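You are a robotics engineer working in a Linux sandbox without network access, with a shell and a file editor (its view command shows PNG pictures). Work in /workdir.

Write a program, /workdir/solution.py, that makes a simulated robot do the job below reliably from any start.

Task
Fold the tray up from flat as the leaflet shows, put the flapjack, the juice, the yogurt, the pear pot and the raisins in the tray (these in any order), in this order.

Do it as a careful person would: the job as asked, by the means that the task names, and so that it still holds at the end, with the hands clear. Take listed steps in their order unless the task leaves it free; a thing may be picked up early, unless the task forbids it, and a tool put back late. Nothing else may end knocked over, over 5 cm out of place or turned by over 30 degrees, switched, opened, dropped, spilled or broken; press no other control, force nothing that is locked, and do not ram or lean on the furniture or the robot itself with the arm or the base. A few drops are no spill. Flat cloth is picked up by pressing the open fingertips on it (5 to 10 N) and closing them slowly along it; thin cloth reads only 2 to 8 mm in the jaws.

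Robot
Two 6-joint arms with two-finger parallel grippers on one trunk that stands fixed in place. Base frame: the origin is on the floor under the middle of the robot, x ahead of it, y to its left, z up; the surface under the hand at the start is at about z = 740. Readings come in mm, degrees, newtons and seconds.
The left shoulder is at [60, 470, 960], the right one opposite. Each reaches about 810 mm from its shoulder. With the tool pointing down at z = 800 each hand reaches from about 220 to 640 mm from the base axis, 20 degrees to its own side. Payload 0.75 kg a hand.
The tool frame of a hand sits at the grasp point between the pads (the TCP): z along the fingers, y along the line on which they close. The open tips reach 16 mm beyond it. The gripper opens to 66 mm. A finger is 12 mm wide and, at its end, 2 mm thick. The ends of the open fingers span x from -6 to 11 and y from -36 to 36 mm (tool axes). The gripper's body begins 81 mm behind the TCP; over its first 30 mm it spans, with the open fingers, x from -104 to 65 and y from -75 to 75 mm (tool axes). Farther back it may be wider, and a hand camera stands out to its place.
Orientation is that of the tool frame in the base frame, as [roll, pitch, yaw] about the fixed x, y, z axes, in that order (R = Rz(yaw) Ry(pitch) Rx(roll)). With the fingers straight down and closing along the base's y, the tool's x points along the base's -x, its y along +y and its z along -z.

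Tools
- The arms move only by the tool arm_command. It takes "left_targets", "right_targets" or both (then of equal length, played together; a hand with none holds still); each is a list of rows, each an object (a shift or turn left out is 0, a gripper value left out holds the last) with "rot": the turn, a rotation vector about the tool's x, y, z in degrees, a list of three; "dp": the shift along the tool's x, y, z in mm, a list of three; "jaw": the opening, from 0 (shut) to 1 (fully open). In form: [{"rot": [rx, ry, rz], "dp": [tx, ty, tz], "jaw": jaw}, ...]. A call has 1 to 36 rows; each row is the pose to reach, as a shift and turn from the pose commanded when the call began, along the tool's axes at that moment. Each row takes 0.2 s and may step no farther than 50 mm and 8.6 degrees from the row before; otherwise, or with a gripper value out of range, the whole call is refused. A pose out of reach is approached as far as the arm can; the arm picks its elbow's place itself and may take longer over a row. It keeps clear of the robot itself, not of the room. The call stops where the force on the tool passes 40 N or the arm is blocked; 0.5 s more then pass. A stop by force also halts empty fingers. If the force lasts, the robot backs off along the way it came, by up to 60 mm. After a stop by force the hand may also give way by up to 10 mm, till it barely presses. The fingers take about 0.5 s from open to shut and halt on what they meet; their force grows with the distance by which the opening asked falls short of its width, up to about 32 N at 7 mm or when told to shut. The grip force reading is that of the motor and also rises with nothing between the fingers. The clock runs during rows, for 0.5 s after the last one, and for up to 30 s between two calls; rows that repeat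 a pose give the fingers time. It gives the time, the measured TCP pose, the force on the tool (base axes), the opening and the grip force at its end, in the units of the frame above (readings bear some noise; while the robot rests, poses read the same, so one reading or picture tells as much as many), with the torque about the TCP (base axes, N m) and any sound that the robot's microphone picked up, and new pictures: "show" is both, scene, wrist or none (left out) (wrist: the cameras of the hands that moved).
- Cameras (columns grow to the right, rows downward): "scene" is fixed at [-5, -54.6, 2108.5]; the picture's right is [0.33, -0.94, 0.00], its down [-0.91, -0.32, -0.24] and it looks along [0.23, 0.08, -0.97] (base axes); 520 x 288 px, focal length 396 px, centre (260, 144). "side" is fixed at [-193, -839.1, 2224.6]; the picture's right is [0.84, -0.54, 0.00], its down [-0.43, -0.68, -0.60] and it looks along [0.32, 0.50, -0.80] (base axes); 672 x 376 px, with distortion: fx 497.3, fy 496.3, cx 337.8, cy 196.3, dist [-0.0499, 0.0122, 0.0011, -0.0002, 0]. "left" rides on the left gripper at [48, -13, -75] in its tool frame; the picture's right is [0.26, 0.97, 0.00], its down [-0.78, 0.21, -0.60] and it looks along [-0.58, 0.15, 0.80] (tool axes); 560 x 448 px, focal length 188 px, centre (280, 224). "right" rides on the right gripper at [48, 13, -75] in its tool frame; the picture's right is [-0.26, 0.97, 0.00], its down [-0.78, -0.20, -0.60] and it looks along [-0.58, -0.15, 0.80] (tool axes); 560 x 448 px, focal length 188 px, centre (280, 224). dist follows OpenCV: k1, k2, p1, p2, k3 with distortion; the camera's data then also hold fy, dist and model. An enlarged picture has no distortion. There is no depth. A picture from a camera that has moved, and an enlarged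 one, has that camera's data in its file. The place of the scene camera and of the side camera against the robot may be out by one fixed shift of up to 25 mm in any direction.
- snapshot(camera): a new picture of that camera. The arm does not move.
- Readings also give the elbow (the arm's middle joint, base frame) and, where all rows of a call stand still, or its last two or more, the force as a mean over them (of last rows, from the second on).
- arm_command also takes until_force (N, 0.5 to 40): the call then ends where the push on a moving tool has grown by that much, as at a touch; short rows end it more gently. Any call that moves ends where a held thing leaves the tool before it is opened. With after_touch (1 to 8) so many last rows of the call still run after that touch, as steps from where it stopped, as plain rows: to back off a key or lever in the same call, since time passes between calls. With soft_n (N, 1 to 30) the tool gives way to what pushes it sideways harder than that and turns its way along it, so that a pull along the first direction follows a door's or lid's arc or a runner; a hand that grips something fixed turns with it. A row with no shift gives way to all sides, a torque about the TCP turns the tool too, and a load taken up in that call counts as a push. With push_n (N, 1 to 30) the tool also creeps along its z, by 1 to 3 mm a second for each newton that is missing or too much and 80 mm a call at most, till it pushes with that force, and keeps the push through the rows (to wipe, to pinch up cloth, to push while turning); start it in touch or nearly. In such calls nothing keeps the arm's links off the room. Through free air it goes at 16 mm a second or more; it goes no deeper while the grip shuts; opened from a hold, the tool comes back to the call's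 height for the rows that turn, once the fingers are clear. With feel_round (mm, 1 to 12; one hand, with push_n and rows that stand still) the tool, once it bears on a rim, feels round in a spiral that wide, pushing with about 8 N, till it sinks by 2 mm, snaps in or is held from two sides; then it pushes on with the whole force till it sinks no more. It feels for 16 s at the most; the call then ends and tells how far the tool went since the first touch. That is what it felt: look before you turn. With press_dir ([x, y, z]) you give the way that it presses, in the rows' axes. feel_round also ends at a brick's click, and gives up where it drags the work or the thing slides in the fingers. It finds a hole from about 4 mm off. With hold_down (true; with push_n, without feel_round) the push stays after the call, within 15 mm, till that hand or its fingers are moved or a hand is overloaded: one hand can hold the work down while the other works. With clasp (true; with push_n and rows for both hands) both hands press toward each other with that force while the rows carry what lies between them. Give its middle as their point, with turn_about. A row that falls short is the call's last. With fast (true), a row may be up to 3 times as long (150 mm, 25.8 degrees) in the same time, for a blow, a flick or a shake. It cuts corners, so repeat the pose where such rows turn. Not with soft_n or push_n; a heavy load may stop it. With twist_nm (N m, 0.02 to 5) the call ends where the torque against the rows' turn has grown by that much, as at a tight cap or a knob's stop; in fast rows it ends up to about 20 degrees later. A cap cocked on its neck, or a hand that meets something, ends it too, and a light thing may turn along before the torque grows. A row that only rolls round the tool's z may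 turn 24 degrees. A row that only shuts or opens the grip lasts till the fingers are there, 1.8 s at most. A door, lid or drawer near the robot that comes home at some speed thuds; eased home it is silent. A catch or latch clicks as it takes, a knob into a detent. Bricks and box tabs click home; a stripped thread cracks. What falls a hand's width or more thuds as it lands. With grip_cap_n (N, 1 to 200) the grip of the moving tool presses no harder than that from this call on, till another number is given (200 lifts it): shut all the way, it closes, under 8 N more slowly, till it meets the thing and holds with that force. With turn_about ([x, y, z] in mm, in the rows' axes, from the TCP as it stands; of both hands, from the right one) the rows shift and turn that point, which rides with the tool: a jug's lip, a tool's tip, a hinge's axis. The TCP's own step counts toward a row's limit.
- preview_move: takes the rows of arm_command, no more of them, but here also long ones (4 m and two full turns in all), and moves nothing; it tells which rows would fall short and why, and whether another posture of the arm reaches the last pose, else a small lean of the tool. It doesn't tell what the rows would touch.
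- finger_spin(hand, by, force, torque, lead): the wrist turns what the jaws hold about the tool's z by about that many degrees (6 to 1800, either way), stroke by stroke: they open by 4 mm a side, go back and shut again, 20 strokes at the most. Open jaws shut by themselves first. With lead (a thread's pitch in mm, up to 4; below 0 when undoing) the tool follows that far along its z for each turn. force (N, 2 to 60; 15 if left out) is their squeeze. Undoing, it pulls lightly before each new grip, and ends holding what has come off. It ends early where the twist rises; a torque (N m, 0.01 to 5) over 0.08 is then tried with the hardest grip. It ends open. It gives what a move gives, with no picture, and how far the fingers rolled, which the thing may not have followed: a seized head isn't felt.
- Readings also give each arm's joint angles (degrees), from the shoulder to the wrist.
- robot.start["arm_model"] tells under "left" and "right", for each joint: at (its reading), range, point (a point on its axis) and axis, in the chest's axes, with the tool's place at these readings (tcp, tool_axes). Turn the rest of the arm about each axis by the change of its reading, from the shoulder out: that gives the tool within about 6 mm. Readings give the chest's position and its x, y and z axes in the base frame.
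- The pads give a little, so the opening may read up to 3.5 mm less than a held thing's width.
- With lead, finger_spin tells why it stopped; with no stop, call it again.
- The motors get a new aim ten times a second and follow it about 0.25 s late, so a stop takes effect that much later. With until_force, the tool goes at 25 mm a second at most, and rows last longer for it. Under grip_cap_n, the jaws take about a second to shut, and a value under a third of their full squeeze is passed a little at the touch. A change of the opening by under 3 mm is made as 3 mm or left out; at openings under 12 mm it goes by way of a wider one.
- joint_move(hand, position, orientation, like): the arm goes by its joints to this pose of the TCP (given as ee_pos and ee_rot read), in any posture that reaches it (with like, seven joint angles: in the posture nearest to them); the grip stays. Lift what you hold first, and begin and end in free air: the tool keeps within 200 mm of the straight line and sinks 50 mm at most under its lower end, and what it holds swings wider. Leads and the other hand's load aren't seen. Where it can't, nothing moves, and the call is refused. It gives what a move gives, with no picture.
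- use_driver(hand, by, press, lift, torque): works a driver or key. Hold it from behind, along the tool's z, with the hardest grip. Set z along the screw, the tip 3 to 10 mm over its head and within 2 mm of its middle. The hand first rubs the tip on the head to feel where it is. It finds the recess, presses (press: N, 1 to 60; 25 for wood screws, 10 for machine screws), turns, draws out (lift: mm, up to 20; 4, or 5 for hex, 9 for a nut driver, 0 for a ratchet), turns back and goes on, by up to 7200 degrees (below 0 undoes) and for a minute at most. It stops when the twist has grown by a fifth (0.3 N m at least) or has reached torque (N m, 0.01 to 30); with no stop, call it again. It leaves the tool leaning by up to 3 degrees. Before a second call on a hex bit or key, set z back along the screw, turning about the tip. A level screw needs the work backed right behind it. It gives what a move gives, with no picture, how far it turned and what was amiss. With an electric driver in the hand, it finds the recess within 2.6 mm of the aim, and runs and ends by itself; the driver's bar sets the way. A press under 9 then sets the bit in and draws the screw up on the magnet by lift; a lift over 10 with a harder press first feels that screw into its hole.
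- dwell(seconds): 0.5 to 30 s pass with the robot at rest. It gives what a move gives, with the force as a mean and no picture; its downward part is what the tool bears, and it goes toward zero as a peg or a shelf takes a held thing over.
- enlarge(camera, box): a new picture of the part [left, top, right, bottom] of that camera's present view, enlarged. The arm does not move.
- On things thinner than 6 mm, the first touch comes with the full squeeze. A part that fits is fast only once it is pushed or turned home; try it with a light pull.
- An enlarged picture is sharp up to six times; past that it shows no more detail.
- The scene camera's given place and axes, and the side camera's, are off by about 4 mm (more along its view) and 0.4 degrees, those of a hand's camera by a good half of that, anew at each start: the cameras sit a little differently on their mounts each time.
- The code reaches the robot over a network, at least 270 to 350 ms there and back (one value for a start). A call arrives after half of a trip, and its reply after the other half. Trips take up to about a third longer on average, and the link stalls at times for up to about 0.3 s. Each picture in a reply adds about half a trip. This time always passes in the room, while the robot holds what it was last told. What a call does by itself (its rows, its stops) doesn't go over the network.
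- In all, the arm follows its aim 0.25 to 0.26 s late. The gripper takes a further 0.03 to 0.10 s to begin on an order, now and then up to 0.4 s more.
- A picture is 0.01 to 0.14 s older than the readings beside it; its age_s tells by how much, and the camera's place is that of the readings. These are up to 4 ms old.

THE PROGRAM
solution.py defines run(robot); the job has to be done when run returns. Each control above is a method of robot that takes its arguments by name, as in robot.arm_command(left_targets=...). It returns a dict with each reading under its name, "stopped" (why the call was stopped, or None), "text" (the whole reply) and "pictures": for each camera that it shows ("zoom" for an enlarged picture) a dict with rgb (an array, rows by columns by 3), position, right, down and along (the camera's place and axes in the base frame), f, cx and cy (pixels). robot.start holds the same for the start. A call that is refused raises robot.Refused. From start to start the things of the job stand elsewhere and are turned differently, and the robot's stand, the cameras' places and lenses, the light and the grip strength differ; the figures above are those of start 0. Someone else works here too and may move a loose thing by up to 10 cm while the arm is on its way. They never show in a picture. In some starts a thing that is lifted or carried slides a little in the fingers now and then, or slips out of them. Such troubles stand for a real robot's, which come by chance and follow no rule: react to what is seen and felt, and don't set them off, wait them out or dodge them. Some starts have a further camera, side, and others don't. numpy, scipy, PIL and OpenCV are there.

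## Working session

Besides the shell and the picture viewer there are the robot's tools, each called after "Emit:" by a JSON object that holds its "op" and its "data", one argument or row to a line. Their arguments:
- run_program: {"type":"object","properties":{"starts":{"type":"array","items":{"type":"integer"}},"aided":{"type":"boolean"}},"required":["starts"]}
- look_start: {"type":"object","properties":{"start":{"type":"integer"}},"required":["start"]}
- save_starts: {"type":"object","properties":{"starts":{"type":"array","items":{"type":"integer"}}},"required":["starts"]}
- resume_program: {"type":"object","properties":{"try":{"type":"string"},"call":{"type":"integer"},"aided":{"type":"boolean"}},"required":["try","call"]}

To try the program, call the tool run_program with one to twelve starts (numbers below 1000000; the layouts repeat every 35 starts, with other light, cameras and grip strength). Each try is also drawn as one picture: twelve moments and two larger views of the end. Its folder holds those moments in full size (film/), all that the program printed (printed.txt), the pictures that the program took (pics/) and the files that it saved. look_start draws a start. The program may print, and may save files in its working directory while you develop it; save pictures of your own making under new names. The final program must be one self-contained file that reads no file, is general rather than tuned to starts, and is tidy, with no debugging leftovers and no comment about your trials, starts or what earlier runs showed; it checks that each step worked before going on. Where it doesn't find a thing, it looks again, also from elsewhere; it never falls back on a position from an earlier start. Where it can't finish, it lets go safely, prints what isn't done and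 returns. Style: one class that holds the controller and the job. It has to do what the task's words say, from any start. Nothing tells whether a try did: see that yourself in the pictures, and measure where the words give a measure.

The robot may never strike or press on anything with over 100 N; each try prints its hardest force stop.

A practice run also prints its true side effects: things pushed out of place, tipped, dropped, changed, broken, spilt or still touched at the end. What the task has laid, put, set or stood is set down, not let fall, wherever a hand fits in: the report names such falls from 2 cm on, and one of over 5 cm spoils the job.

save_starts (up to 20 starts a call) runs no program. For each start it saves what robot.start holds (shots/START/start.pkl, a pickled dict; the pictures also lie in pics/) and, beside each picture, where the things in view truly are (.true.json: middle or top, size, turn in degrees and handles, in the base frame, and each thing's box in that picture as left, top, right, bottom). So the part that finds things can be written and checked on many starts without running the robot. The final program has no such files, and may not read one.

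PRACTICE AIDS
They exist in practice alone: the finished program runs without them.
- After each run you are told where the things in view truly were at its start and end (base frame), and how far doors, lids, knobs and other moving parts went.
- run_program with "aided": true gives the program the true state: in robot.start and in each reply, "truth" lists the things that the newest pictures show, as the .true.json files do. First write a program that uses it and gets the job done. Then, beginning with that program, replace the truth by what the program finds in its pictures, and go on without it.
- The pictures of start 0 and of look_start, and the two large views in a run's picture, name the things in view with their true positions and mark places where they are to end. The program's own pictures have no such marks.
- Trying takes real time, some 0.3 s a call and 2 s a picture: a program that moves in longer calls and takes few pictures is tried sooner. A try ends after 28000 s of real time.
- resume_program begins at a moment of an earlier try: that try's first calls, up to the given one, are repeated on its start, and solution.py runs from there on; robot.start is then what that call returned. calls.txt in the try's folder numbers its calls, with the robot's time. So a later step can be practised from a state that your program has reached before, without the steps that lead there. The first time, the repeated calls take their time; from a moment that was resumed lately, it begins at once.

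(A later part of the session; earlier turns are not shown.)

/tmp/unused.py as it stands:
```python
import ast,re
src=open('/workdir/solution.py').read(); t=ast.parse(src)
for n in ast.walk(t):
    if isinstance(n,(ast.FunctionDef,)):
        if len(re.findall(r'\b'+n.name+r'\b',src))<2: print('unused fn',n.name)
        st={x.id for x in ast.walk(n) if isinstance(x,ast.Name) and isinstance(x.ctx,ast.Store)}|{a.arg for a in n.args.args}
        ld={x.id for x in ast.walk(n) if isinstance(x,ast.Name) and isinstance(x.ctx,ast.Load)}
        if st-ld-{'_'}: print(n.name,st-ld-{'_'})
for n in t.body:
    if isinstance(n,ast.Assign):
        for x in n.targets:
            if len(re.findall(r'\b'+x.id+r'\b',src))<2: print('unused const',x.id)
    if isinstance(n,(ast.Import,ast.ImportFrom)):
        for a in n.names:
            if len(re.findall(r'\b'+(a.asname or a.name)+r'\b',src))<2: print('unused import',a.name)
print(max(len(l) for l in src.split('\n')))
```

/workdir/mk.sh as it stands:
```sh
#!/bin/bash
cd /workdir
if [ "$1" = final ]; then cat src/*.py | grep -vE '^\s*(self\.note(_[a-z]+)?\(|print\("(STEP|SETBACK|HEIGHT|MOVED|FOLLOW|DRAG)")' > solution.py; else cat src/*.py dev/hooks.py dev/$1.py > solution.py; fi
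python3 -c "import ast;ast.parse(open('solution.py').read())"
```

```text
truly, at the start (base frame, mm): tray middle [399.0, 8.0, 741.0], turned -87.0 degrees; flapjack middle [351.0, -295.0, 751.0], turned 160.0 degrees; tray inside top [402.0, 8.0, 743.0], turned -87.0 degrees; juice middle [362.0, 314.0, 792.0], turned -126.0 degrees; yogurt middle [421.0, -471.0, 783.0], turned 13.0 degrees; pear pot middle [466.0, -293.0, 764.0], turned 93.0 degrees; raisins middle [253.0, 297.0, 776.0], turned -20.0 degrees; tray left front ear middle [290.0, 148.0, 741.0], turned to 0.0 degrees (shut 90.0, open 0.0); tray left outer wall middle [392.0, 148.0, 741.0], turned to 0.0 degrees (shut 90.0, open 0.0); tray left wall top middle [391.0, 178.0, 741.0], turned to 0.0 degrees (shut 90.0, open 0.0); tray front wall middle [295.0, 3.0, 741.0], turned to 0.0 degrees (shut 90.0, open 0.0); tray left inner wall middle [389.0, 207.0, 741.0], turned to 0.0 degrees (shut 90.0, open 0.0); tray left back ear middle [494.0, 157.0, 741.0], turned to 0.0 degrees (shut 90.0, open 0.0); tray back wall middle [502.0, 13.0, 741.0], turned to 0.0 degrees (shut 90.0, open 0.0); tray right inner wall middle [408.0, -191.0, 741.0], turned to 0.0 degrees (shut 90.0, open 0.0); tray right wall top middle [406.0, -162.0, 741.0], turned to 0.0 degrees (shut 90.0, open 0.0)
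truly, at the end (base frame, mm): tray middle [383.0, -37.0, 741.0], turned -88.0 degrees; flapjack middle [386.0, -37.0, 754.0], turned -178.0 degrees; tray inside top [387.0, -36.0, 743.0], turned -88.0 degrees; juice middle [350.0, 18.0, 795.0], turned -88.0 degrees; yogurt middle [350.0, -94.0, 786.0], turned 12.0 degrees; pear pot middle [409.0, -90.0, 767.0], turned 47.0 degrees; raisins middle [413.0, 20.0, 779.0], turned 4.0 degrees; tray right wall top middle [387.0, -147.0, 794.0], turned to 89.4 degrees (shut 90.0, open 0.0); tray right front ear middle [344.0, -148.0, 767.0], turned to 89.6 degrees (shut 90.0, open 0.0); tray right outer wall middle [387.0, -150.0, 768.0], turned to 89.5 degrees (shut 90.0, open 0.0); tray right inner wall middle [386.0, -143.0, 768.0], turned to 89.9 degrees (shut 90.0, open 0.0); tray right back ear middle [429.0, -145.0, 767.0], turned to 89.6 degrees (shut 90.0, open 0.0); tray left wall top middle [379.0, 74.0, 794.0], turned to 91.0 degrees (shut 90.0, open 0.0); tray left outer wall middle [379.0, 77.0, 768.0], turned to 89.5 degrees (shut 90.0, open 0.0); tray left front ear middle [337.0, 72.0, 767.0], turned to 89.6 degrees (shut 90.0, open 0.0); tray left inner wall middle [379.0, 70.0, 768.0], turned to 88.3 degrees (shut 90.0, open 0.0)
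truly, parts that move: tray left front ear turns from 90 (shut) to 0 (open) degrees: 0 at the start, -18.2 to 137.3 on the way, 89.6 at the end; tray left outer wall turns from 90 (shut) to 0 (open) degrees: 0 at the start, 0 to 90.8 on the way, 89.5 at the end; tray left wall top turns from 90 (shut) to 0 (open) degrees: 0 at the start, 0 to 98.9 on the way, 91 at the end; tray front wall turns from 90 (shut) to 0 (open) degrees: 0 at the start, 0 to 148.9 on the way, 89.4 at the end; tray left inner wall turns from 90 (shut) to 0 (open) degrees: 0 at the start, 0 to 109.4 on the way, 88.3 at the end; tray left back ear turns from 90 (shut) to 0 (open) degrees: 0 at the start, -37.6 to 138.4 on the way, 89.6 at the end; tray back wall turns from 90 (shut) to 0 (open) degrees: 0 at the start, 0 to 149.1 on the way, 89.4 at the end; tray right inner wall turns from 90 (shut) to 0 (open) degrees: 0 at the start, 0 to 109.2 on the way, 89.9 at the end

start 145: the program ran to its end; ended at 1251 s after 568 calls; force stops 0; side effects: none; picture: runs/087_start145/film.png
truly, at the start (base frame, mm): tray middle [327.0, -17.0, 741.0], turned 116.0 degrees; flapjack middle [391.0, -387.0, 751.0], turned -19.0 degrees; tray inside top [323.0, -19.0, 743.0], turned 116.0 degrees; juice middle [474.0, 324.0, 792.0], turned -51.0 degrees; yogurt middle [297.0, -251.0, 783.0], turned -6.0 degrees; pear pot middle [543.0, -258.0, 764.0], turned -171.0 degrees; raisins middle [379.0, 352.0, 776.0], turned 166.0 degrees; tray left back ear middle [297.0, -191.0, 741.0], turned to 0.0 degrees (shut 90.0, open 0.0); tray left outer wall middle [387.0, -143.0, 741.0], turned to 0.0 degrees (shut 90.0, open 0.0); tray left wall top middle [400.0, -170.0, 741.0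], turned to 0.0 degrees (shut 90.0, open 0.0); tray left inner wall middle [413.0, -197.0, 741.0], turned to 0.0 degrees (shut 90.0, open 0.0); tray right outer wall middle [266.0, 109.0, 741.0], turned to 0.0 degrees (shut 90.0, open 0.0); tray back wall middle [234.0, -61.0, 741.0], turned to 0.0 degrees (shut 90.0, open 0.0); tray right wall top middle [254.0, 136.0, 741.0], turned to 0.0 degrees (shut 90.0, open 0.0); tray right inner wall middle [241.0, 163.0, 741.0], turned to 0.0 degrees (shut 90.0, open 0.0); tray right front ear middle [356.0, 157.0, 741.0], turned to 0.0 degrees (shut 90.0, open 0.0)
truly, at the end (base frame, mm): tray middle [398.0, -40.0, 741.0], turned 91.0 degrees; flapjack middle [399.0, -38.0, 754.0], turned 1.0 degrees; tray inside top [394.0, -40.0, 743.0], turned 91.0 degrees; juice middle [367.0, 13.0, 795.0], turned -88.0 degrees; yogurt middle [368.0, -96.0, 786.0], turned -4.0 degrees; pear pot middle [428.0, -98.0, 767.0], turned 144.0 degrees; raisins middle [428.0, 18.0, 779.0], turned -178.0 degrees; tray left wall top middle [401.0, -150.0, 795.0], turned to 87.4 degrees (shut 90.0, open 0.0); tray left back ear middle [358.0, -151.0, 767.0], turned to 89.6 degrees (shut 90.0, open 0.0); tray left outer wall middle [401.0, -153.0, 768.0], turned to 89.5 degrees (shut 90.0, open 0.0); tray left inner wall middle [401.0, -146.0, 769.0], turned to 91.8 degrees (shut 90.0, open 0.0); tray left front ear middle [443.0, -149.0, 767.0], turned to 89.6 degrees (shut 90.0, open 0.0); tray right wall top middle [395.0, 71.0, 794.0], turned to 93.4 degrees (shut 90.0, open 0.0); tray right outer wall middle [395.0, 74.0, 768.0], turned to 89.5 degrees (shut 90.0, open 0.0); tray right back ear middle [353.0, 69.0, 767.0], turned to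 89.6 degrees (shut 90.0, open 0.0); tray right inner wall middle [395.0, 67.0, 768.0], turned to 85.8 degrees (shut 90.0, open 0.0)
truly, parts that move: tray left back ear turns from 90 (shut) to 0 (open) degrees: 0 at the start, -41.9 to 139 on the way, 89.6 at the end; tray left outer wall turns from 90 (shut) to 0 (open) degrees: 0 at the start, 0 to 90.4 on the way, 89.5 at the end; tray left wall top turns from 90 (shut) to 0 (open) degrees: 0 at the start, 0 to 99.4 on the way, 87.4 at the end; tray left inner wall turns from 90 (shut) to 0 (open) degrees: 0 at the start, 0 to 109.5 on the way, 91.8 at the end; tray right outer wall turns from 90 (shut) to 0 (open) degrees: 0 at the start, 0 to 90.5 on the way, 89.5 at the end; tray back wall turns from 90 (shut) to 0 (open) degrees: 0 at the start, 0 to 150 on the way, 89.4 at the end; tray right wall top turns from 90 (shut) to 0 (open) degrees: 0 at the start, 0 to 98 on the way, 93.4 at the end; tray right inner wall turns from 90 (shut) to 0 (open) degrees: 0 at the start, 0 to 109.1 on the way, 85.8 at the end

start 146: the program ran to its end; ended at 1189 s after 521 calls; force stops 0; side effects: none; picture: runs/087_start146/film.png
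truly, at the start (base frame, mm): tray middle [443.0, 39.0, 741.0], turned 114.0 degrees; flapjack middle [592.0, -248.0, 751.0], turned 30.0 degrees; tray inside top [439.0, 38.0, 743.0], turned 114.0 degrees; juice middle [400.0, 371.0, 792.0], turned -29.0 degrees; yogurt middle [706.0, -302.0, 783.0], turned 65.0 degrees; pear pot middle [402.0, -343.0, 764.0], turned -86.0 degrees; raisins middle [562.0, 336.0, 776.0], turned -74.0 degrees; tray left back ear middle [408.0, -134.0, 741.0], turned to 0.0 degrees (shut 90.0, open 0.0); tray right outer wall middle [387.0, 168.0, 741.0], turned to 0.0 degrees (shut 90.0, open 0.0); tray right wall top middle [375.0, 195.0, 741.0], turned to 0.0 degrees (shut 90.0, open 0.0); tray right inner wall middle [363.0, 222.0, 741.0], turned to 0.0 degrees (shut 90.0, open 0.0); tray left wall top middle [511.0, -116.0, 741.0], turned to 0.0 degrees (shut 90.0, open 0.0); tray left inner wall middle [523.0, -143.0, 741.0], turned to 0.0 degrees (shut 90.0, open 0.0); tray left outer wall middle [499.0, -89.0, 741.0], turned to 0.0 degrees (shut 90.0, open 0.0); tray right back ear middle [292.0, 131.0, 741.0], turned to 0.0 degrees (shut 90.0, open 0.0); tray right front ear middle [478.0, 212.0, 741.0], turned to 0.0 degrees (shut 90.0, open 0.0)
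truly, at the end (base frame, mm): tray middle [395.0, -47.0, 741.0], turned 90.0 degrees; flapjack middle [394.0, -45.0, 754.0], turned 0.0 degrees; tray inside top [391.0, -47.0, 743.0], turned 90.0 degrees; juice middle [365.0, 12.0, 795.0], turned 1.0 degrees; yogurt middle [363.0, -101.0, 786.0], turned 50.0 degrees; pear pot middle [422.0, -103.0, 767.0], turned -130.0 degrees; raisins middle [426.0, 7.0, 779.0], turned -90.0 degrees; tray left wall top middle [395.0, -157.0, 794.0], turned to 90.7 degrees (shut 90.0, open 0.0); tray left back ear middle [353.0, -157.0, 767.0], turned to 89.6 degrees (shut 90.0, open 0.0); tray left outer wall middle [395.0, -161.0, 768.0], turned to 89.5 degrees (shut 90.0, open 0.0); tray left inner wall middle [395.0, -154.0, 768.0], turned to 88.5 degrees (shut 90.0, open 0.0); tray left front ear middle [437.0, -157.0, 767.0], turned to 89.6 degrees (shut 90.0, open 0.0); tray right wall top middle [394.0, 63.0, 794.0], turned to 89.2 degrees (shut 90.0, open 0.0); tray right outer wall middle [394.0, 66.0, 768.0], turned to 89.5 degrees (shut 90.0, open 0.0); tray right back ear middle [352.0, 63.0, 767.0], turned to 89.6 degrees (shut 90.0, open 0.0); tray right inner wall middle [394.0, 59.0, 768.0], turned to 90.1 degrees (shut 90.0, open 0.0)
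truly, parts that move: tray left back ear turns from 90 (shut) to 0 (open) degrees: 0 at the start, -58.9 to 140.9 on the way, 89.6 at the end; tray right outer wall turns from 90 (shut) to 0 (open) degrees: 0 at the start, 0 to 90.6 on the way, 89.5 at the end; tray right wall top turns from 90 (shut) to 0 (open) degrees: 0 at the start, 0 to 90.7 on the way, 89.2 at the end; tray right inner wall turns from 90 (shut) to 0 (open) degrees: 0 at the start, 0 to 124.4 on the way, 90.1 at the end; tray left wall top turns from 90 (shut) to 0 (open) degrees: 0 at the start, 0 to 98.5 on the way, 90.7 at the end; tray left inner wall turns from 90 (shut) to 0 (open) degrees: 0 at the start, 0 to 110.2 on the way, 88.5 at the end; tray left outer wall turns from 90 (shut) to 0 (open) degrees: 0 at the start, 0 to 90.5 on the way, 89.5 at the end; tray right back ear turns from 90 (shut) to 0 (open) degrees: 0 at the start, -58.9 to 138.4 on the way, 89.6 at the end

start 149: the program ran to its end; ended at 1294 s after 585 calls; force stops 0; side effects: none; picture: runs/087_start149/film.png
truly, at the start (base frame, mm): tray middle [331.0, -100.0, 741.0], turned 95.0 degrees; flapjack middle [598.0, -344.0, 751.0], turned 9.0 degrees; tray inside top [327.0, -100.0, 743.0], turned 95.0 degrees; juice middle [283.0, 174.0, 792.0], turned 173.0 degrees; yogurt middle [336.0, -348.0, 783.0], turned 49.0 degrees; pear pot middle [424.0, -430.0, 764.0], turned -29.0 degrees; raisins middle [500.0, 271.0, 776.0], turned -16.0 degrees; tray right wall top middle [316.0, 69.0, 741.0], turned to 0.0 degrees (shut 90.0, open 0.0); tray right outer wall middle [319.0, 39.0, 741.0], turned to 0.0 degrees (shut 90.0, open 0.0); tray right inner wall middle [313.0,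 98.0, 741.0], turned to 0.0 degrees (shut 90.0, open 0.0); tray right front ear middle [420.0, 52.0, 741.0], turned to 0.0 degrees (shut 90.0, open 0.0); tray left inner wall middle [348.0, -299.0, 741.0], turned to 0.0 degrees (shut 90.0, open 0.0); tray left front ear middle [445.0, -235.0, 741.0], turned to 0.0 degrees (shut 90.0, open 0.0); tray left wall top middle [345.0, -269.0, 741.0], turned to 0.0 degrees (shut 90.0, open 0.0); tray right back ear middle [217.0, 35.0, 741.0], turned to 0.0 degrees (shut 90.0, open 0.0); tray left outer wall middle [343.0, -240.0, 741.0], turned to 0.0 degrees (shut 90.0, open 0.0)
truly, at the end (base frame, mm): tray middle [392.0, -30.0, 741.0], turned 90.0 degrees; flapjack middle [397.0, -31.0, 754.0], turned 0.0 degrees; tray inside top [388.0, -30.0, 743.0], turned 90.0 degrees; juice middle [362.0, 27.0, 795.0], turned -180.0 degrees; yogurt middle [359.0, -85.0, 786.0], turned 48.0 degrees; pear pot middle [416.0, -84.0, 767.0], turned -72.0 degrees; raisins middle [425.0, 27.0, 779.0], turned 0.0 degrees; tray left wall top middle [392.0, -140.0, 794.0], turned to 90.9 degrees (shut 90.0, open 0.0); tray left outer wall middle [392.0, -144.0, 768.0], turned to 89.5 degrees (shut 90.0, open 0.0); tray left back ear middle [350.0, -140.0, 767.0], turned to 89.6 degrees (shut 90.0, open 0.0); tray left inner wall middle [392.0, -136.0, 768.0], turned to 88.4 degrees (shut 90.0, open 0.0); tray left front ear middle [434.0, -140.0, 767.0], turned to 89.6 degrees (shut 90.0, open 0.0); tray right wall top middle [392.0, 80.0, 794.0], turned to 91.3 degrees (shut 90.0, open 0.0); tray right outer wall middle [392.0, 84.0, 768.0], turned to 89.5 degrees (shut 90.0, open 0.0); tray right back ear middle [349.0, 80.0, 767.0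], turned to 89.6 degrees (shut 90.0, open 0.0); tray right inner wall middle [392.0, 76.0, 768.0], turned to 87.9 degrees (shut 90.0, open 0.0)
truly, parts that move: tray right wall top turns from 90 (shut) to 0 (open) degrees: 0 at the start, 0 to 97.8 on the way, 91.3 at the end; tray right outer wall turns from 90 (shut) to 0 (open) degrees: 0 at the start, 0 to 90.3 on the way, 89.5 at the end; tray right inner wall turns from 90 (shut) to 0 (open) degrees: 0 at the start, 0 to 109.1 on the way, 87.9 at the end; tray right front ear turns from 90 (shut) to 0 (open) degrees: 0 at the start, -30.8 to 139.8 on the way, 89.6 at the end; tray left inner wall turns from 90 (shut) to 0 (open) degrees: 0 at the start, 0 to 109.3 on the way, 88.4 at the end; tray left front ear turns from 90 (shut) to 0 (open) degrees: 0 at the start, -31.9 to 142.1 on the way, 89.6 at the end; tray left wall top turns from 90 (shut) to 0 (open) degrees: 0 at the start, 0 to 99.3 on the way, 90.9 at the end; tray right back ear turns from 90 (shut) to 0 (open) degrees: 0 at the start, -57 to 141.4 on the way, 89.6 at the end

start 150: the program ran to its end; ended at 1122 s after 512 calls; force stops 0; side effects: none; picture: runs/087_start150/film.png
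truly, at the start (base frame, mm): tray middle [332.0, -153.0, 741.0], turned -71.0 degrees; flapjack middle [410.0, -604.0, 751.0], turned 141.0 degrees; tray inside top [336.0, -152.0, 743.0], turned -71.0 degrees; juice middle [473.0, 258.0, 792.0], turned -134.0 degrees; yogurt middle [235.0, -479.0, 783.0], turned 126.0 degrees; pear pot middle [358.0, -448.0, 764.0], turned 140.0 degrees; raisins middle [380.0, 284.0, 776.0], turned -159.0 degrees; tray left outer wall middle [287.0, -21.0, 741.0], turned to 0.0 degrees (shut 90.0, open 0.0); tray left wall top middle [277.0, 8.0, 741.0], turned to 0.0 degrees (shut 90.0, open 0.0); tray left inner wall middle [268.0, 35.0, 741.0], turned to 0.0 degrees (shut 90.0, open 0.0); tray right inner wall middle [396.0, -342.0, 741.0], turned to 0.0 degrees (shut 90.0, open 0.0); tray left back ear middle [382.0, 16.0, 741.0], turned to 0.0 degrees (shut 90.0, open 0.0); tray left front ear middle [189.0, -49.0, 741.0], turned to 0.0 degrees (shut 90.0, open 0.0); tray right wall top middle [387.0, -314.0, 741.0], turned to 0.0 degrees (shut 90.0, open 0.0); tray right outer wall middle [377.0, -286.0, 741.0], turned to 0.0 degrees (shut 90.0, open 0.0); tray right front ear middle [282.0, -323.0, 741.0], turned to 0.0 degrees (shut 90.0, open 0.0)
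truly, at the end (base frame, mm): tray middle [390.0, -37.0, 741.0], turned -94.0 degrees; flapjack middle [389.0, -36.0, 754.0], turned 176.0 degrees; tray inside top [394.0, -37.0, 743.0], turned -94.0 degrees; juice middle [361.0, 20.0, 795.0], turned 176.0 degrees; yogurt middle [356.0, -92.0, 786.0], turned 125.0 degrees; pear pot middle [412.0, -94.0, 767.0], turned 98.0 degrees; raisins middle [426.0, 16.0, 779.0], turned 176.0 degrees; tray right wall top middle [383.0, -147.0, 794.0], turned to 91.1 degrees (shut 90.0, open 0.0); tray right outer wall middle [383.0, -150.0, 768.0], turned to 89.5 degrees (shut 90.0, open 0.0); tray right front ear middle [341.0, -144.0, 767.0], turned to 89.6 degrees (shut 90.0, open 0.0); tray right inner wall middle [383.0, -143.0, 768.0], turned to 88.1 degrees (shut 90.0, open 0.0); tray right back ear middle [425.0, -149.0, 767.0], turned to 89.6 degrees (shut 90.0, open 0.0); tray left wall top middle [396.0, 73.0, 794.0], turned to 89.8 degrees (shut 90.0, open 0.0); tray left front ear middle [354.0, 76.0, 767.0], turned to 89.6 degrees (shut 90.0, open 0.0); tray left outer wall middle [397.0, 77.0, 768.0], turned to 89.5 degrees (shut 90.0, open 0.0); tray left inner wall middle [396.0, 69.0, 768.0], turned to 89.4 degrees (shut 90.0, open 0.0)
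truly, parts that move: tray left outer wall turns from 90 (shut) to 0 (open) degrees: 0 at the start, 0 to 90.6 on the way, 89.5 at the end; tray left wall top turns from 90 (shut) to 0 (open) degrees: 0 at the start, 0 to 98.1 on the way, 89.8 at the end; tray left inner wall turns from 90 (shut) to 0 (open) degrees: 0 at the start, 0 to 109.6 on the way, 89.4 at the end; tray right inner wall turns from 90 (shut) to 0 (open) degrees: 0 at the start, 0 to 109.3 on the way, 88.1 at the end; tray left back ear turns from 90 (shut) to 0 (open) degrees: 0 at the start, -33.5 to 139 on the way, 89.6 at the end; tray left front ear turns from 90 (shut) to 0 (open) degrees: 0 at the start, -20.7 to 137.9 on the way, 89.6 at the end; tray right wall top turns from 90 (shut) to 0 (open) degrees: 0 at the start, 0 to 99.3 on the way, 91.1 at the end; tray right outer wall turns from 90 (shut) to 0 (open) degrees: 0 at the start, 0 to 90.5 on the way, 89.5 at the end

start 151: the program ran to its end; ended at 1212 s after 558 calls; force stops 0; side effects: none; picture: runs/087_start151/film.png
truly, at the start (base frame, mm): tray middle [281.0, -92.0, 741.0], turned -105.0 degrees; flapjack middle [446.0, -327.0, 751.0], turned 150.0 degrees; tray inside top [285.0, -93.0, 743.0], turned -105.0 degrees; juice middle [417.0, 224.0, 792.0], turned 81.0 degrees; yogurt middle [295.0, -381.0, 783.0], turned -62.0 degrees; pear pot middle [423.0, -514.0, 764.0], turned 51.0 degrees; raisins middle [338.0, 216.0, 776.0], turned -173.0 degrees; tray left outer wall middle [317.0, 43.0, 741.0], turned to 0.0 degrees (shut 90.0, open 0.0); tray left wall top middle [325.0, 72.0, 741.0], turned to 0.0 degrees (shut 90.0, open 0.0); tray left back ear middle [417.0, 21.0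, 741.0], turned to 0.0 degrees (shut 90.0, open 0.0); tray left inner wall middle [333.0, 101.0, 741.0], turned to 0.0 degrees (shut 90.0, open 0.0); tray right back ear middle [342.0, -258.0, 741.0], turned to 0.0 degrees (shut 90.0, open 0.0); tray left front ear middle [220.0, 74.0, 741.0], turned to 0.0 degrees (shut 90.0, open 0.0); tray back wall middle [381.0, -119.0, 741.0], turned to 0.0 degrees (shut 90.0, open 0.0); tray right inner wall middle [229.0, -284.0, 741.0], turned to 0.0 degrees (shut 90.0, open 0.0); tray right wall top middle [237.0, -256.0, 741.0], turned to 0.0 degrees (shut 90.0, open 0.0)
truly, at the end (base frame, mm): tray middle [388.0, -43.0, 741.0], turned -89.0 degrees; flapjack middle [391.0, -43.0, 754.0], turned -179.0 degrees; tray inside top [392.0, -43.0, 743.0], turned -89.0 degrees; juice middle [356.0, 11.0, 795.0], turned 91.0 degrees; yogurt middle [359.0, -99.0, 786.0], turned -63.0 degrees; pear pot middle [417.0, -98.0, 767.0], turned 5.0 degrees; raisins middle [418.0, 11.0, 779.0], turned -179.0 degrees; tray right wall top middle [391.0, -153.0, 794.0], turned to 91.4 degrees (shut 90.0, open 0.0); tray right outer wall middle [391.0, -156.0, 768.0], turned to 89.5 degrees (shut 90.0, open 0.0); tray right front ear middle [349.0, -154.0, 767.0], turned to 89.6 degrees (shut 90.0, open 0.0); tray right inner wall middle [391.0, -149.0, 768.0], turned to 87.9 degrees (shut 90.0, open 0.0); tray right back ear middle [433.0, -152.0, 767.0], turned to 89.6 degrees (shut 90.0, open 0.0); disposables pack middle [689.0, 509.0, 810.0], turned -94.0 degrees; tray left wall top middle [386.0, 68.0, 794.0], turned to 93.4 degrees (shut 90.0, open 0.0); tray left outer wall middle [386.0, 71.0, 768.0], turned to 89.5 degrees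 (shut 90.0, open 0.0); tray left front ear middle [344.0, 66.0, 767.0], turned to 89.6 degrees (shut 90.0, open 0.0)
truly, parts that move: tray left outer wall turns from 90 (shut) to 0 (open) degrees: 0 at the start, 0 to 90.5 on the way, 89.5 at the end; tray left wall top turns from 90 (shut) to 0 (open) degrees: 0 at the start, 0 to 98.5 on the way, 93.4 at the end; tray left back ear turns from 90 (shut) to 0 (open) degrees: 0 at the start, -27.9 to 136.8 on the way, 89.6 at the end; tray left inner wall turns from 90 (shut) to 0 (open) degrees: 0 at the start, 0 to 110.6 on the way, 85.9 at the end; tray right back ear turns from 90 (shut) to 0 (open) degrees: 0 at the start, -36.9 to 139.5 on the way, 89.6 at the end; tray left front ear turns from 90 (shut) to 0 (open) degrees: 0 at the start, -22.3 to 138.9 on the way, 89.6 at the end; tray back wall turns from 90 (shut) to 0 (open) degrees: 0 at the start, 0 to 146.2 on the way, 89.4 at the end; tray right inner wall turns from 90 (shut) to 0 (open) degrees: 0 at the start, 0 to 110.2 on the way, 87.9 at the end
```

```bash
cd /workdir && grep -H "SETBACK\|!!.*stopped\|HEIGHT [01]" runs/087_*/dbg.txt | cut -c1-220 | head -40; ./mk.sh final; python3 /tmp/unused.py; grep -n "note\|print" solution.py; wc -l solution.py
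```

```text
runs/087_start140/dbg.txt:SETBACK the right hand has fallen short of its aim
runs/087_start144/dbg.txt:   !! 398 stopped in row 6 (right hand): the held thing left the tool; the commanded pose is now the measured one
runs/087_start144/dbg.txt:SETBACK a move ended early: stopped in row 6 (right hand): the held thing left the tool; the commanded pose is now the measured one
runs/087_start149/dbg.txt:SETBACK the fingers close to 45 mm on the flapjack
unused fn __init__
in_the_way {'self'}
work_room {'self'}
147
1597:            print(f"Not done: {', '.join(undone)}. The last trouble: {self.trouble}.")
1601 solution.py
```

```bash
cd /workdir && sed -n 1,420p solution.py
```

```text
"""Folds the roll-end tray up from its flat blank and packs the five foods into it.

Lengths are in mm, angles in degrees, forces in N. The tray frame has its origin on the table
under the middle of the tray's floor, X along the tray to the robot's right and Y away from it.
"""
from collections import Counter
from contextlib import contextmanager
from functools import lru_cache
from itertools import product
from types import SimpleNamespace

import cv2
import numpy as np
from scipy.ndimage import grey_closing, map_coordinates
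from scipy.optimize import least_squares
from scipy.spatial.transform import Rotation

TABLE = 740.0
UP = np.array([0.0, 0.0, 1.0])
SIDE = {"right": 1, "left": -1}
OTHER = {"right": "left", "left": "right"}

# The blank: an ear's outline, and the end flap's panels with their length and half widths.
EAR = [(0, 2.7), (69, 2.7), (72.5, 6.5), (72.5, 35), (48, 47.2), (0, 51.3)]
FLAP = [("outer", 53.2, 77.8, 77.8), ("top", 6.7, 73.7, 73.7), ("inner", 51.4, 73.7, 71.0)]

# The angles at which a side (wall, ear) and an end (outer wall, top, inner wall) may come to rest.
SIDE_STATES = [(0, 0), (0, 18), (0, 38), (22, 14), (45, 0), (65, -15), (86, -45), (86, -15), (86, 8), (86, 30), (86, 84)]
END_STATES = [(0, 0, 0), (0, 16, 5), (0, 30, 15), (0, 40, 40), (25, 20, 10), (50, 16, 8), (50, 45, 35), (55, 45, 70), (90, 90, 90)]

# The way of the fingertip that rolls an inner wall in: X, height, the tool's lean and its opening.
ROLL = [(99, 80, 50, 54), (83, 73, 48, 54), (75, 56, 33, 52), (72, 42, 20, 49), (74, 30, 11, 45), (81, 19, 3, 37), (88, 11, 0, 30)]

# The foods, lowest first: hue (middle, half range) and least tint, size, height at which they are
# held, grip force and the turns by which they can topple; the round ones with (radius, height) profiles.
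FOODS = {
    "flapjack": SimpleNamespace(hue=(122, 24), tint=0.22, size=(80, 36, 22), grip=17, squeeze=4,
                                falls=[(90, 0, 0)], profile=None),
    "pear pot": SimpleNamespace(hue=(-110, 22), tint=0.45, size=(56, 56, 48), grip=42, squeeze=7,
                                falls=[(80, 0, 0), (180, 0, 0)], profile=[[(19, 0), (28, 48)]]),
    "raisins": SimpleNamespace(hue=(50, 22), tint=0.28, size=(52, 24, 72), grip=58, squeeze=6,
                               falls=[(90, 0, 0), (0, 90, 0)], profile=None),
    "yogurt": SimpleNamespace(hue=(0, 25), tint=0.25, size=(42, 42, 86), grip=47, squeeze=7,
                              falls=[(90, 0, 0)], profile=[[(20, 0), (21, 48), (12, 74)], [(15, 75), (15, 86)]]),
    "juice": SimpleNamespace(hue=(-60, 18), tint=0.4, size=(48, 38, 105), grip=88, squeeze=8,
                             falls=[(90, 0, 0), (0, 90, 0)], profile=None),
}
# Ways to hold a food: the jaws' play, the fingertips' place behind and beside the usual one, and the cost.
HOLDS = [(24, 0, 0, 0), (12, 8, 0, 30), (12, 8, 11, 55), (12, 8, -11, 55), (10, 6, 19, 85), (10, 6, -19, 85)]

# The chroma of white, counted from the table's.
WHITE = np.array([0.05, 0.18])

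# The room that the hands need for folding, as (low, high) corners in the tray frame.
WORK_ROOM = [((-262, -200, 0), (262, 200, 200)), ((-380, -30, 30), (380, 30, 200)), ((-380, -70, 100), (380, 110, 200))]
WALLS = [((-114, s * 77 - 2, 0), (114, s * 77 + 2, 57)) for s in (1, -1)] + \
        [((s * 110 - 5, -79, 0), (s * 110 + 5, 79, 57)) for s in (1, -1)]
PLATE = ((-100, -660, TABLE), (172, 660, 835))
LEAFLET_LEAN = 30

# The arms: shoulders, joint ranges, stiffness (N m per degree), and the lag that friction and weight cause.
SHOULDER = {hand: np.array([60.0, -470.0 * s, 960.0]) for hand, s in SIDE.items()}
RANGE = np.array([[-175, 175], [-104, 70], [2, 178], [-175, 175], [-105, 126], [-175, 175]], float)
STIFFNESS = np.array([3.5, 4.6, 4.0, 0.7, 0.65, 0.6])
LAG = np.array([0.18, 1.03, 0.48, 0.15, 0.3, 0.15])
SAG = np.array([0.0, 1.0, 0.3, 0.0, 0.0, 0.0])
LEAST_TURN = np.array([0.08, 0.08, 0.1, 0.2, 0.2, 0.4])
OPENING = 66.0
TIPS = np.array([2.5, 0.0, 16.0])
SIGHT = np.array([-0.15, 0.0, 0.99])
SAFE_HEIGHT = 160


class Setback(Exception):
    """A step did not work out."""


class OutOfReach(Setback):
    """A step needs a pose that the arm cannot take."""


def sin(a):
    return np.sin(np.radians(a))


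def cos(a):
    return np.cos(np.radians(a))


def tan(a):
    return np.tan(np.radians(a))


def bearing(v):
    return float(np.degrees(np.arctan2(v[1], v[0])))


def wrap(a, period=360.0):
    return (a + period / 2) % period - period / 2


def unit(v):
    return np.asarray(v, float) / np.linalg.norm(v)


def turn(vector):
    return Rotation.from_rotvec(vector, degrees=True).as_matrix()


def turn_vector(R):
    return Rotation.from_matrix(R).as_rotvec(degrees=True)


def about_y(a):
    return np.array([[cos(a), 0, sin(a)], [0, 1, 0], [-sin(a), 0, cos(a)]])


def about_z(a):
    return np.array([[cos(a), -sin(a), 0], [sin(a), cos(a), 0], [0, 0, 1]])


def axes(z, x):
    """The tool orientation with the fingers along z and the camera's side toward x."""
    z = unit(z)
    x = unit(np.asarray(x, float) - z * np.dot(x, z))
    return np.column_stack([x, np.cross(z, x), z])


def orientations(leans):
    """The tool pointing down, or leaning every way by these angles, at every roll; each with its lean."""
    return [(lean, axes([tan(lean) * cos(heading), tan(lean) * sin(heading), -1], [cos(roll), sin(roll), 0]))
            for lean, heading in [(0, 0)] + [(lean, heading) for lean in leans for heading in range(0, 360, 45)]
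            for roll in range(0, 360, 30)]


def forward(hand, q):
    """TCP position and orientation at joint angles q."""
    s = SIDE[hand]
    R = about_z(s * q[0]) @ about_y(q[1])
    p = SHOULDER[hand] + R @ [59.6, 0, 300]
    R = R @ about_y(q[2])
    p = p + 300 * R[:, 2]
    R = R @ about_z(s * q[3]) @ about_y(q[4]) @ about_z(s * q[5])
    return p + 200 * R[:, 2], R


def inverse(hand, p, R):
    """Joint angles, elbow up, for a TCP pose; None where the arm is too short."""
    s = SIDE[hand]
    wrist = p - 200 * R[:, 2] - SHOULDER[hand]
    upper, lower, reach = np.hypot(59.6, 300), 300.0, np.linalg.norm(wrist)
    if not 60 < reach < upper + lower:
        return None
    q1 = bearing(wrist)
    slope = bearing((wrist[2], np.hypot(wrist[0], wrist[1])))
    shoulder = np.degrees(np.arccos((upper**2 + reach**2 - lower**2) / (2 * upper * reach)))
    elbow = np.degrees(np.arccos((lower**2 + reach**2 - upper**2) / (2 * lower * reach)))
    q2 = slope - shoulder - bearing((300, 59.6))
    q3 = slope + elbow - q2
    M = (about_z(q1) @ about_y(q2 + q3)).T @ R
    q5 = np.degrees(np.arccos(np.clip(M[2, 2], -1, 1)))
    return np.array([s * q1, q2, q3, s * bearing(M[:, 2]), q5, s * bearing((-M[2, 0], M[2, 1]))])


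def jacobian(hand, q):
    """TCP shift (m) and turn (rad) for one radian of each joint."""
    p, R = forward(hand, q)
    moved = [forward(hand, q + 0.01 * step) for step in np.eye(6)]
    return np.array([np.r_[(a - p) / 1000 / np.radians(0.01), turn_vector(A @ R.T) / 0.01] for a, A in moved]).T


def digging(hand, tip, R, direction):
    """How much of the friction on fingertips that slide this way the soft arm turns into more pressure."""
    J = jacobian(hand, inverse(hand, tip - R @ TIPS, R))[:3]
    give = (J / STIFFNESS) @ J.T
    return max(give[2] @ unit(direction) / give[2, 2], 0)


def toward_shoulder(hand, point):
    return unit(np.r_[(SHOULDER[hand] - point)[:2], 0])


def rest_place(hand):
    return np.array([340, -440 * SIDE[hand], TABLE + 250])


def goal(tip=None, R=None, jaw=None, push=None):
    """A waypoint: place of the steered point, orientation, opening, force. None keeps the last."""
    return tip, R, jaw, push

# ---------------------------------------------------------------- shapes, as lists of convex parts


def slab(origin, u, v, corners):
    """A piece of card whose corners are given along the unit vectors u and v."""
    face = origin + np.array(corners, float) @ [u, v]
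    normal = 1.4 * np.cross(u, v)
    return np.vstack([face + normal, face - normal])


def tray_shape(folds):
    """The tray's panels for these crease angles; a crease that is not named lies flat."""
    X, Y, base = np.eye(3)[0], np.eye(3)[1], 1.4 * UP
    parts = [slab(base, X, Y, [(x, y) for x in (-113.2, 113.2) for y in (-76.5, 76.5)])]
    for s in (1, -1):
        a = folds.get(("wall", s), 0)
        foot, up, inward = base + 76.5 * s * Y, s * cos(a) * Y + sin(a) * UP, cos(a) * UP - s * sin(a) * Y
        parts.append(slab(foot, X, up, [(x, y) for x in (-110, 110) for y in (0, 53.3)]))
        for hand, e in SIDE.items():
            a = folds.get(("ear", hand, s), 0)
            parts.append(slab(foot + 110 * e * X, e * cos(a) * X + sin(a) * inward, up, EAR))
    for hand, e in SIDE.items():
        foot, a = base + 113.2 * e * X, 0
        for crease, length, near, far in FLAP:
            a += folds.get((crease, hand), 0)
            along = e * cos(a) * X + sin(a) * UP
            parts.append(slab(foot, along, Y, [(0, -near), (0, near), (length, far), (length, -far)]))
            foot = foot + length * along
    return parts


def box(low, high):
    return np.array([[x, y, z] for x in (low[0], high[0]) for y in (low[1], high[1]) for z in (low[2], high[2])], float)


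def edge_points(corners, spacing):
    """Points along the edges of a box."""
    return np.vstack([np.linspace(corners[i], corners[j], 2 + int(np.linalg.norm(corners[j] - corners[i]) / spacing))
                      for i in range(8) for j in range(i) if i ^ j in (1, 2, 4)])


def food_shape(name):
    """The upright food about its middle."""
    food = FOODS[name]
    half = np.array(food.size) / 2
    if food.profile:
        return [np.array([[r * cos(a), r * sin(a), z - half[2]] for r, z in part for a in range(0, 360, 18)])
                for part in food.profile]
    return [np.vstack([box(bevel - half, half - bevel) for bevel in 2.5 * (1 - np.eye(3))])]


def food_points(name):
    """Points over the surface of the upright food, about its middle."""
    half = np.array(FOODS[name].size) / 2
    return np.vstack(food_shape(name)) if FOODS[name].profile else edge_points(box(-half, half), 10)


def upright(food):
    return food.R[2, 2] > 0.9


def placed(parts, x, y, yaw):
    return [part @ about_z(yaw).T + [x, y, TABLE] for part in parts]


def block(low, high, position=np.zeros(3), R=np.eye(3), radius=0.0):
    """An obstacle: a box in the given frame, its edges along z rounded."""
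    low, high = np.array(low, float), np.array(high, float)
    return position + R @ (low + high) / 2, R, (high - low) / 2 - [radius, radius, 0], radius


def distance(points, blocks):
    least = np.inf
    for centre, R, half, radius in blocks:
        beyond = np.maximum(np.abs((points - centre) @ R) - half, 0)
        least = min(least, np.hypot(np.maximum(np.hypot(beyond[:, 0], beyond[:, 1]) - radius, 0), beyond[:, 2]).min())
    return least


# ---------------------------------------------------------------- pictures


def chroma_and_light(rgb):
    log = np.log(cv2.GaussianBlur(rgb.astype(np.float32), (0, 0), 0.6) + 6)
    return log[..., ::2] - log[..., 1:2], log.mean(2)


def table_chroma(picture):
    """The green table's chroma as this camera renders it: the least red of what lies in the table's place."""
    chroma, light = chroma_and_light(picture["rgb"])
    pixels = project(camera_of(picture), np.array([[x, y, TABLE] for x in range(210, 600, 10) for y in range(-550, 550, 10)]))
    samples = np.column_stack([sample(chroma[..., i], pixels) for i in (0, 1)])[sample(light, pixels) > 4.2]
    return np.median(samples[samples[:, 0] < np.percentile(samples[:, 0], 30)], axis=0)


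def colours(rgb, table):
    """Per-pixel masks of the table, the card and the foods, given the table's chroma roughly."""
    chroma, light = chroma_and_light(rgb)
    lit = (light[::3, ::3] > 4.2) & (light[::3, ::3] < 5.4)
    samples, level = chroma[::3, ::3][lit], 4.95
    for radius in (0.1, 0.08, 0.06, 0.06):
        near = np.linalg.norm(samples - table, axis=1) < radius
        if near.sum() > 200:
            table, level = np.median(samples[near], axis=0), np.median(light[::3, ::3][lit][near])
    chroma, light = chroma - table, light - level
    red, blue = np.moveaxis(chroma - WHITE, 2, 0)
    overexposed = (rgb[..., 0] > 240) & (blue < -0.55)
    red = np.where(overexposed, np.maximum(red, -0.5 * blue), red)
    tint, hue = np.hypot(red, blue), np.degrees(np.arctan2(blue, red))
    brown, cold = chroma @ [1, 0.33], chroma[..., 1]
    masks = {"table": np.clip((0.2 - np.hypot(1.1 * brown, 0.8 * cold)) / 0.13, 0, 1) * (light > -1.5),
             "tray": (brown > 0.12) & (cold < 0.18 - 0.6 * brown) & (light > -1.5)}
    dull = (np.abs(hue + 60) < 18) & (tint + 0.31 * light < 0.6)
    for name, food in FOODS.items():
        off = np.abs(wrap(hue - food.hue[0])) - food.hue[1]
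        sure = cv2.medianBlur(np.uint8((off < 0) & (tint > food.tint) & (light > -1.7) & ~dull), 3)
        masks[name] = np.maximum(sure, 0.5 * ((off < 8) | (tint < 0.25)) * (light > -0.7) * (masks["table"] < 0.3))
    return {name: mask.astype(np.float32) for name, mask in masks.items()}


def disc(diameter):
    return cv2.getStructuringElement(cv2.MORPH_ELLIPSE, (diameter, diameter))


def single_out(view, name, tray):
    """The view with the food's pale and shiny parts added to it, and with all but other foods counted as table."""
    card = view.masks["tray"] * cv2.dilate(fill(view.open.shape, [project(view, part) for part in tray]), disc(9))
    sure = np.uint8(view.masks[name] > 0.7)
    others = cv2.dilate(np.uint8(np.max([view.masks[other] for other in FOODS if other != name], 0) > 0.7), disc(5))
    others = cv2.morphologyEx(others, cv2.MORPH_CLOSE, disc(9))
    beside = cv2.distanceTransform(1 - sure, cv2.DIST_L2, 5) < max(15, 0.5 * np.sqrt(sure.sum()))
    likely = (view.masks[name] > 0.3) & (card == 0) & (others == 0) & beside
    body = cv2.morphologyEx(sure | likely, cv2.MORPH_CLOSE, disc(9)).astype(np.float32)
    ground = np.max([view.masks["table"], card, 0.7 * view.open * (1 - others)], 0)
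    return SimpleNamespace(**{**vars(view), "masks": {name: body, "table": ground * (1 - body)}})


def camera_of(picture):
    return SimpleNamespace(position=np.array(picture["position"]), f=picture["f"], centre=np.array([picture["cx"], picture["cy"]]) - 0.5,
                           axes=np.column_stack([picture["right"], picture["down"], picture["along"]]))


def project(view, points):
    """Pixel places of points, which must lie in front of the camera."""
    local = (points - view.position) @ view.axes
    return view.centre + view.f * local[..., :2] / np.maximum(local[..., 2:], 8)


def sample(image, pixels):
    return map_coordinates(image, [pixels[..., 1], pixels[..., 0]], order=1)


def paint(image, pixels, value):
    cv2.fillConvexPoly(image, cv2.convexHull((np.clip(pixels, -2e4, 2e4) * 16).astype(np.int32)), value, shift=4)


def fill(size, outlines):
    """The mask covered by the convex hulls of these pixel sets."""
    mask = np.zeros(size, np.uint8)
    for pixels in outlines:
        paint(mask, pixels, 1)
    return mask


def agreement(view, name, parts):
    """By how many pixels the thing's own colour outweighs the table's inside its silhouette."""
    evidence = view.masks[name] - view.masks["table"]
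    return cv2.sumElems(cv2.bitwise_and(evidence, evidence, mask=fill(evidence.shape, [project(view, p) for p in parts])))[0]


def unevenness(view, parts):
    """How much the card's brightness varies within the panels as they would be seen; a true panel is evenly lit."""
    labels = np.zeros(view.open.shape, np.uint8)
    order = sorted(parts, key=lambda part: (part[:, 2].max() > TABLE + 20, -np.linalg.norm(part.mean(0) - view.position)))
    for label, part in enumerate(order, 1):
        paint(labels, project(view, part), label)
    labels = labels.flat[view.card]
    return np.sum(view.shades ** 2) - np.sum(np.bincount(labels, view.shades) ** 2 / np.maximum(np.bincount(labels), 1))


def climb(score, x, steps):
    """Steps the numbers up and down for as long as their score rises."""
    moves, best = np.diag(steps)[steps > 0], score(x)
    for scale in (1, 1, 1, 0.5, 0.5, 0.25):
        for move in scale * np.vstack([moves, -moves]):
            while (tried := score(x + move)) > best:
                x, best = x + move, tried
    return x


def search(view, name, shape, middle, radius, yaws, cell):
    """Slides a shape's silhouette over the table; gives its best pose and how well that matches (up to 1)."""
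    def shadow(part):
        rays = part - view.position
        return view.position[:2] + rays[:, :2] * (view.position[2] - TABLE) / np.maximum(-rays[:, 2:], 15)
    shadows = [[(shadow(part) - middle) / cell for part in placed(shape, *middle, yaw)] for yaw in yaws]
    corners = np.vstack([np.vstack(parts) for parts in shadows])
    low, high, steps = np.floor(corners.min(0)) - 7, np.ceil(corners.max(0)) + 7, int(radius / cell)
    grid = np.stack(np.meshgrid(*(np.arange(a - steps, b + steps + 1) for a, b in zip(low, high))), -1) * cell + middle
    evidence = sample(view.masks[name] - view.masks["table"], project(view, np.dstack([grid, np.full(grid.shape[:2], TABLE)])))
    best = (-1, None)
    for yaw, parts in zip(yaws, shadows):
        inside = fill((high - low + 1).astype(int)[::-1], [part - low for part in parts])
        around = cv2.dilate(inside, np.ones((13, 13), np.uint8)) - inside
        template = (inside / inside.sum() - around / around.sum()).astype(np.float32) / 2
        _, score, _, at = cv2.minMaxLoc(cv2.matchTemplate(evidence, template, cv2.TM_CCORR))
        if score > best[0]:
            best = (score, np.r_[middle + (np.array(at) - steps) * cell, yaw])
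    return best[1], best[0]


def match_outline(view, name, parts, reach):
    """Pairs points of the silhouette with the nearest place where the thing's colour ends on the table."""
    pixels = [project(view, part) for part in parts]
    size = view.masks[name].shape
    first, second, share, normals, offset = [], [], [], [], 0
    for uv in pixels:
        hull = cv2.convexHull(uv.astype(np.float32), returnPoints=False)[:, 0]
        for a, b in zip(hull, np.roll(hull, -1)):
            side = uv[b] - uv[a]
            n = min(int(np.linalg.norm(side) / 4) + 1, 150)
            first += [offset + a] * n
            second += [offset + b] * n
            share += list((np.arange(n) + 0.5) / n)
            normals += [np.array([side[1], -side[0]]) / (np.linalg.norm(side) + 1e-9)] * n
        offset += len(uv)
    first, second, share, normals = np.array(first), np.array(second), np.array(share)[:, None], np.array(normals)
    vertices = np.vstack(parts)
    uv = project(view, vertices[first] * (1 - share) + vertices[second] * share)
    keep = (sample(view.open, uv) > 0.5) & (sample(fill(size, pixels), uv + 2 * normals) == 0)
```

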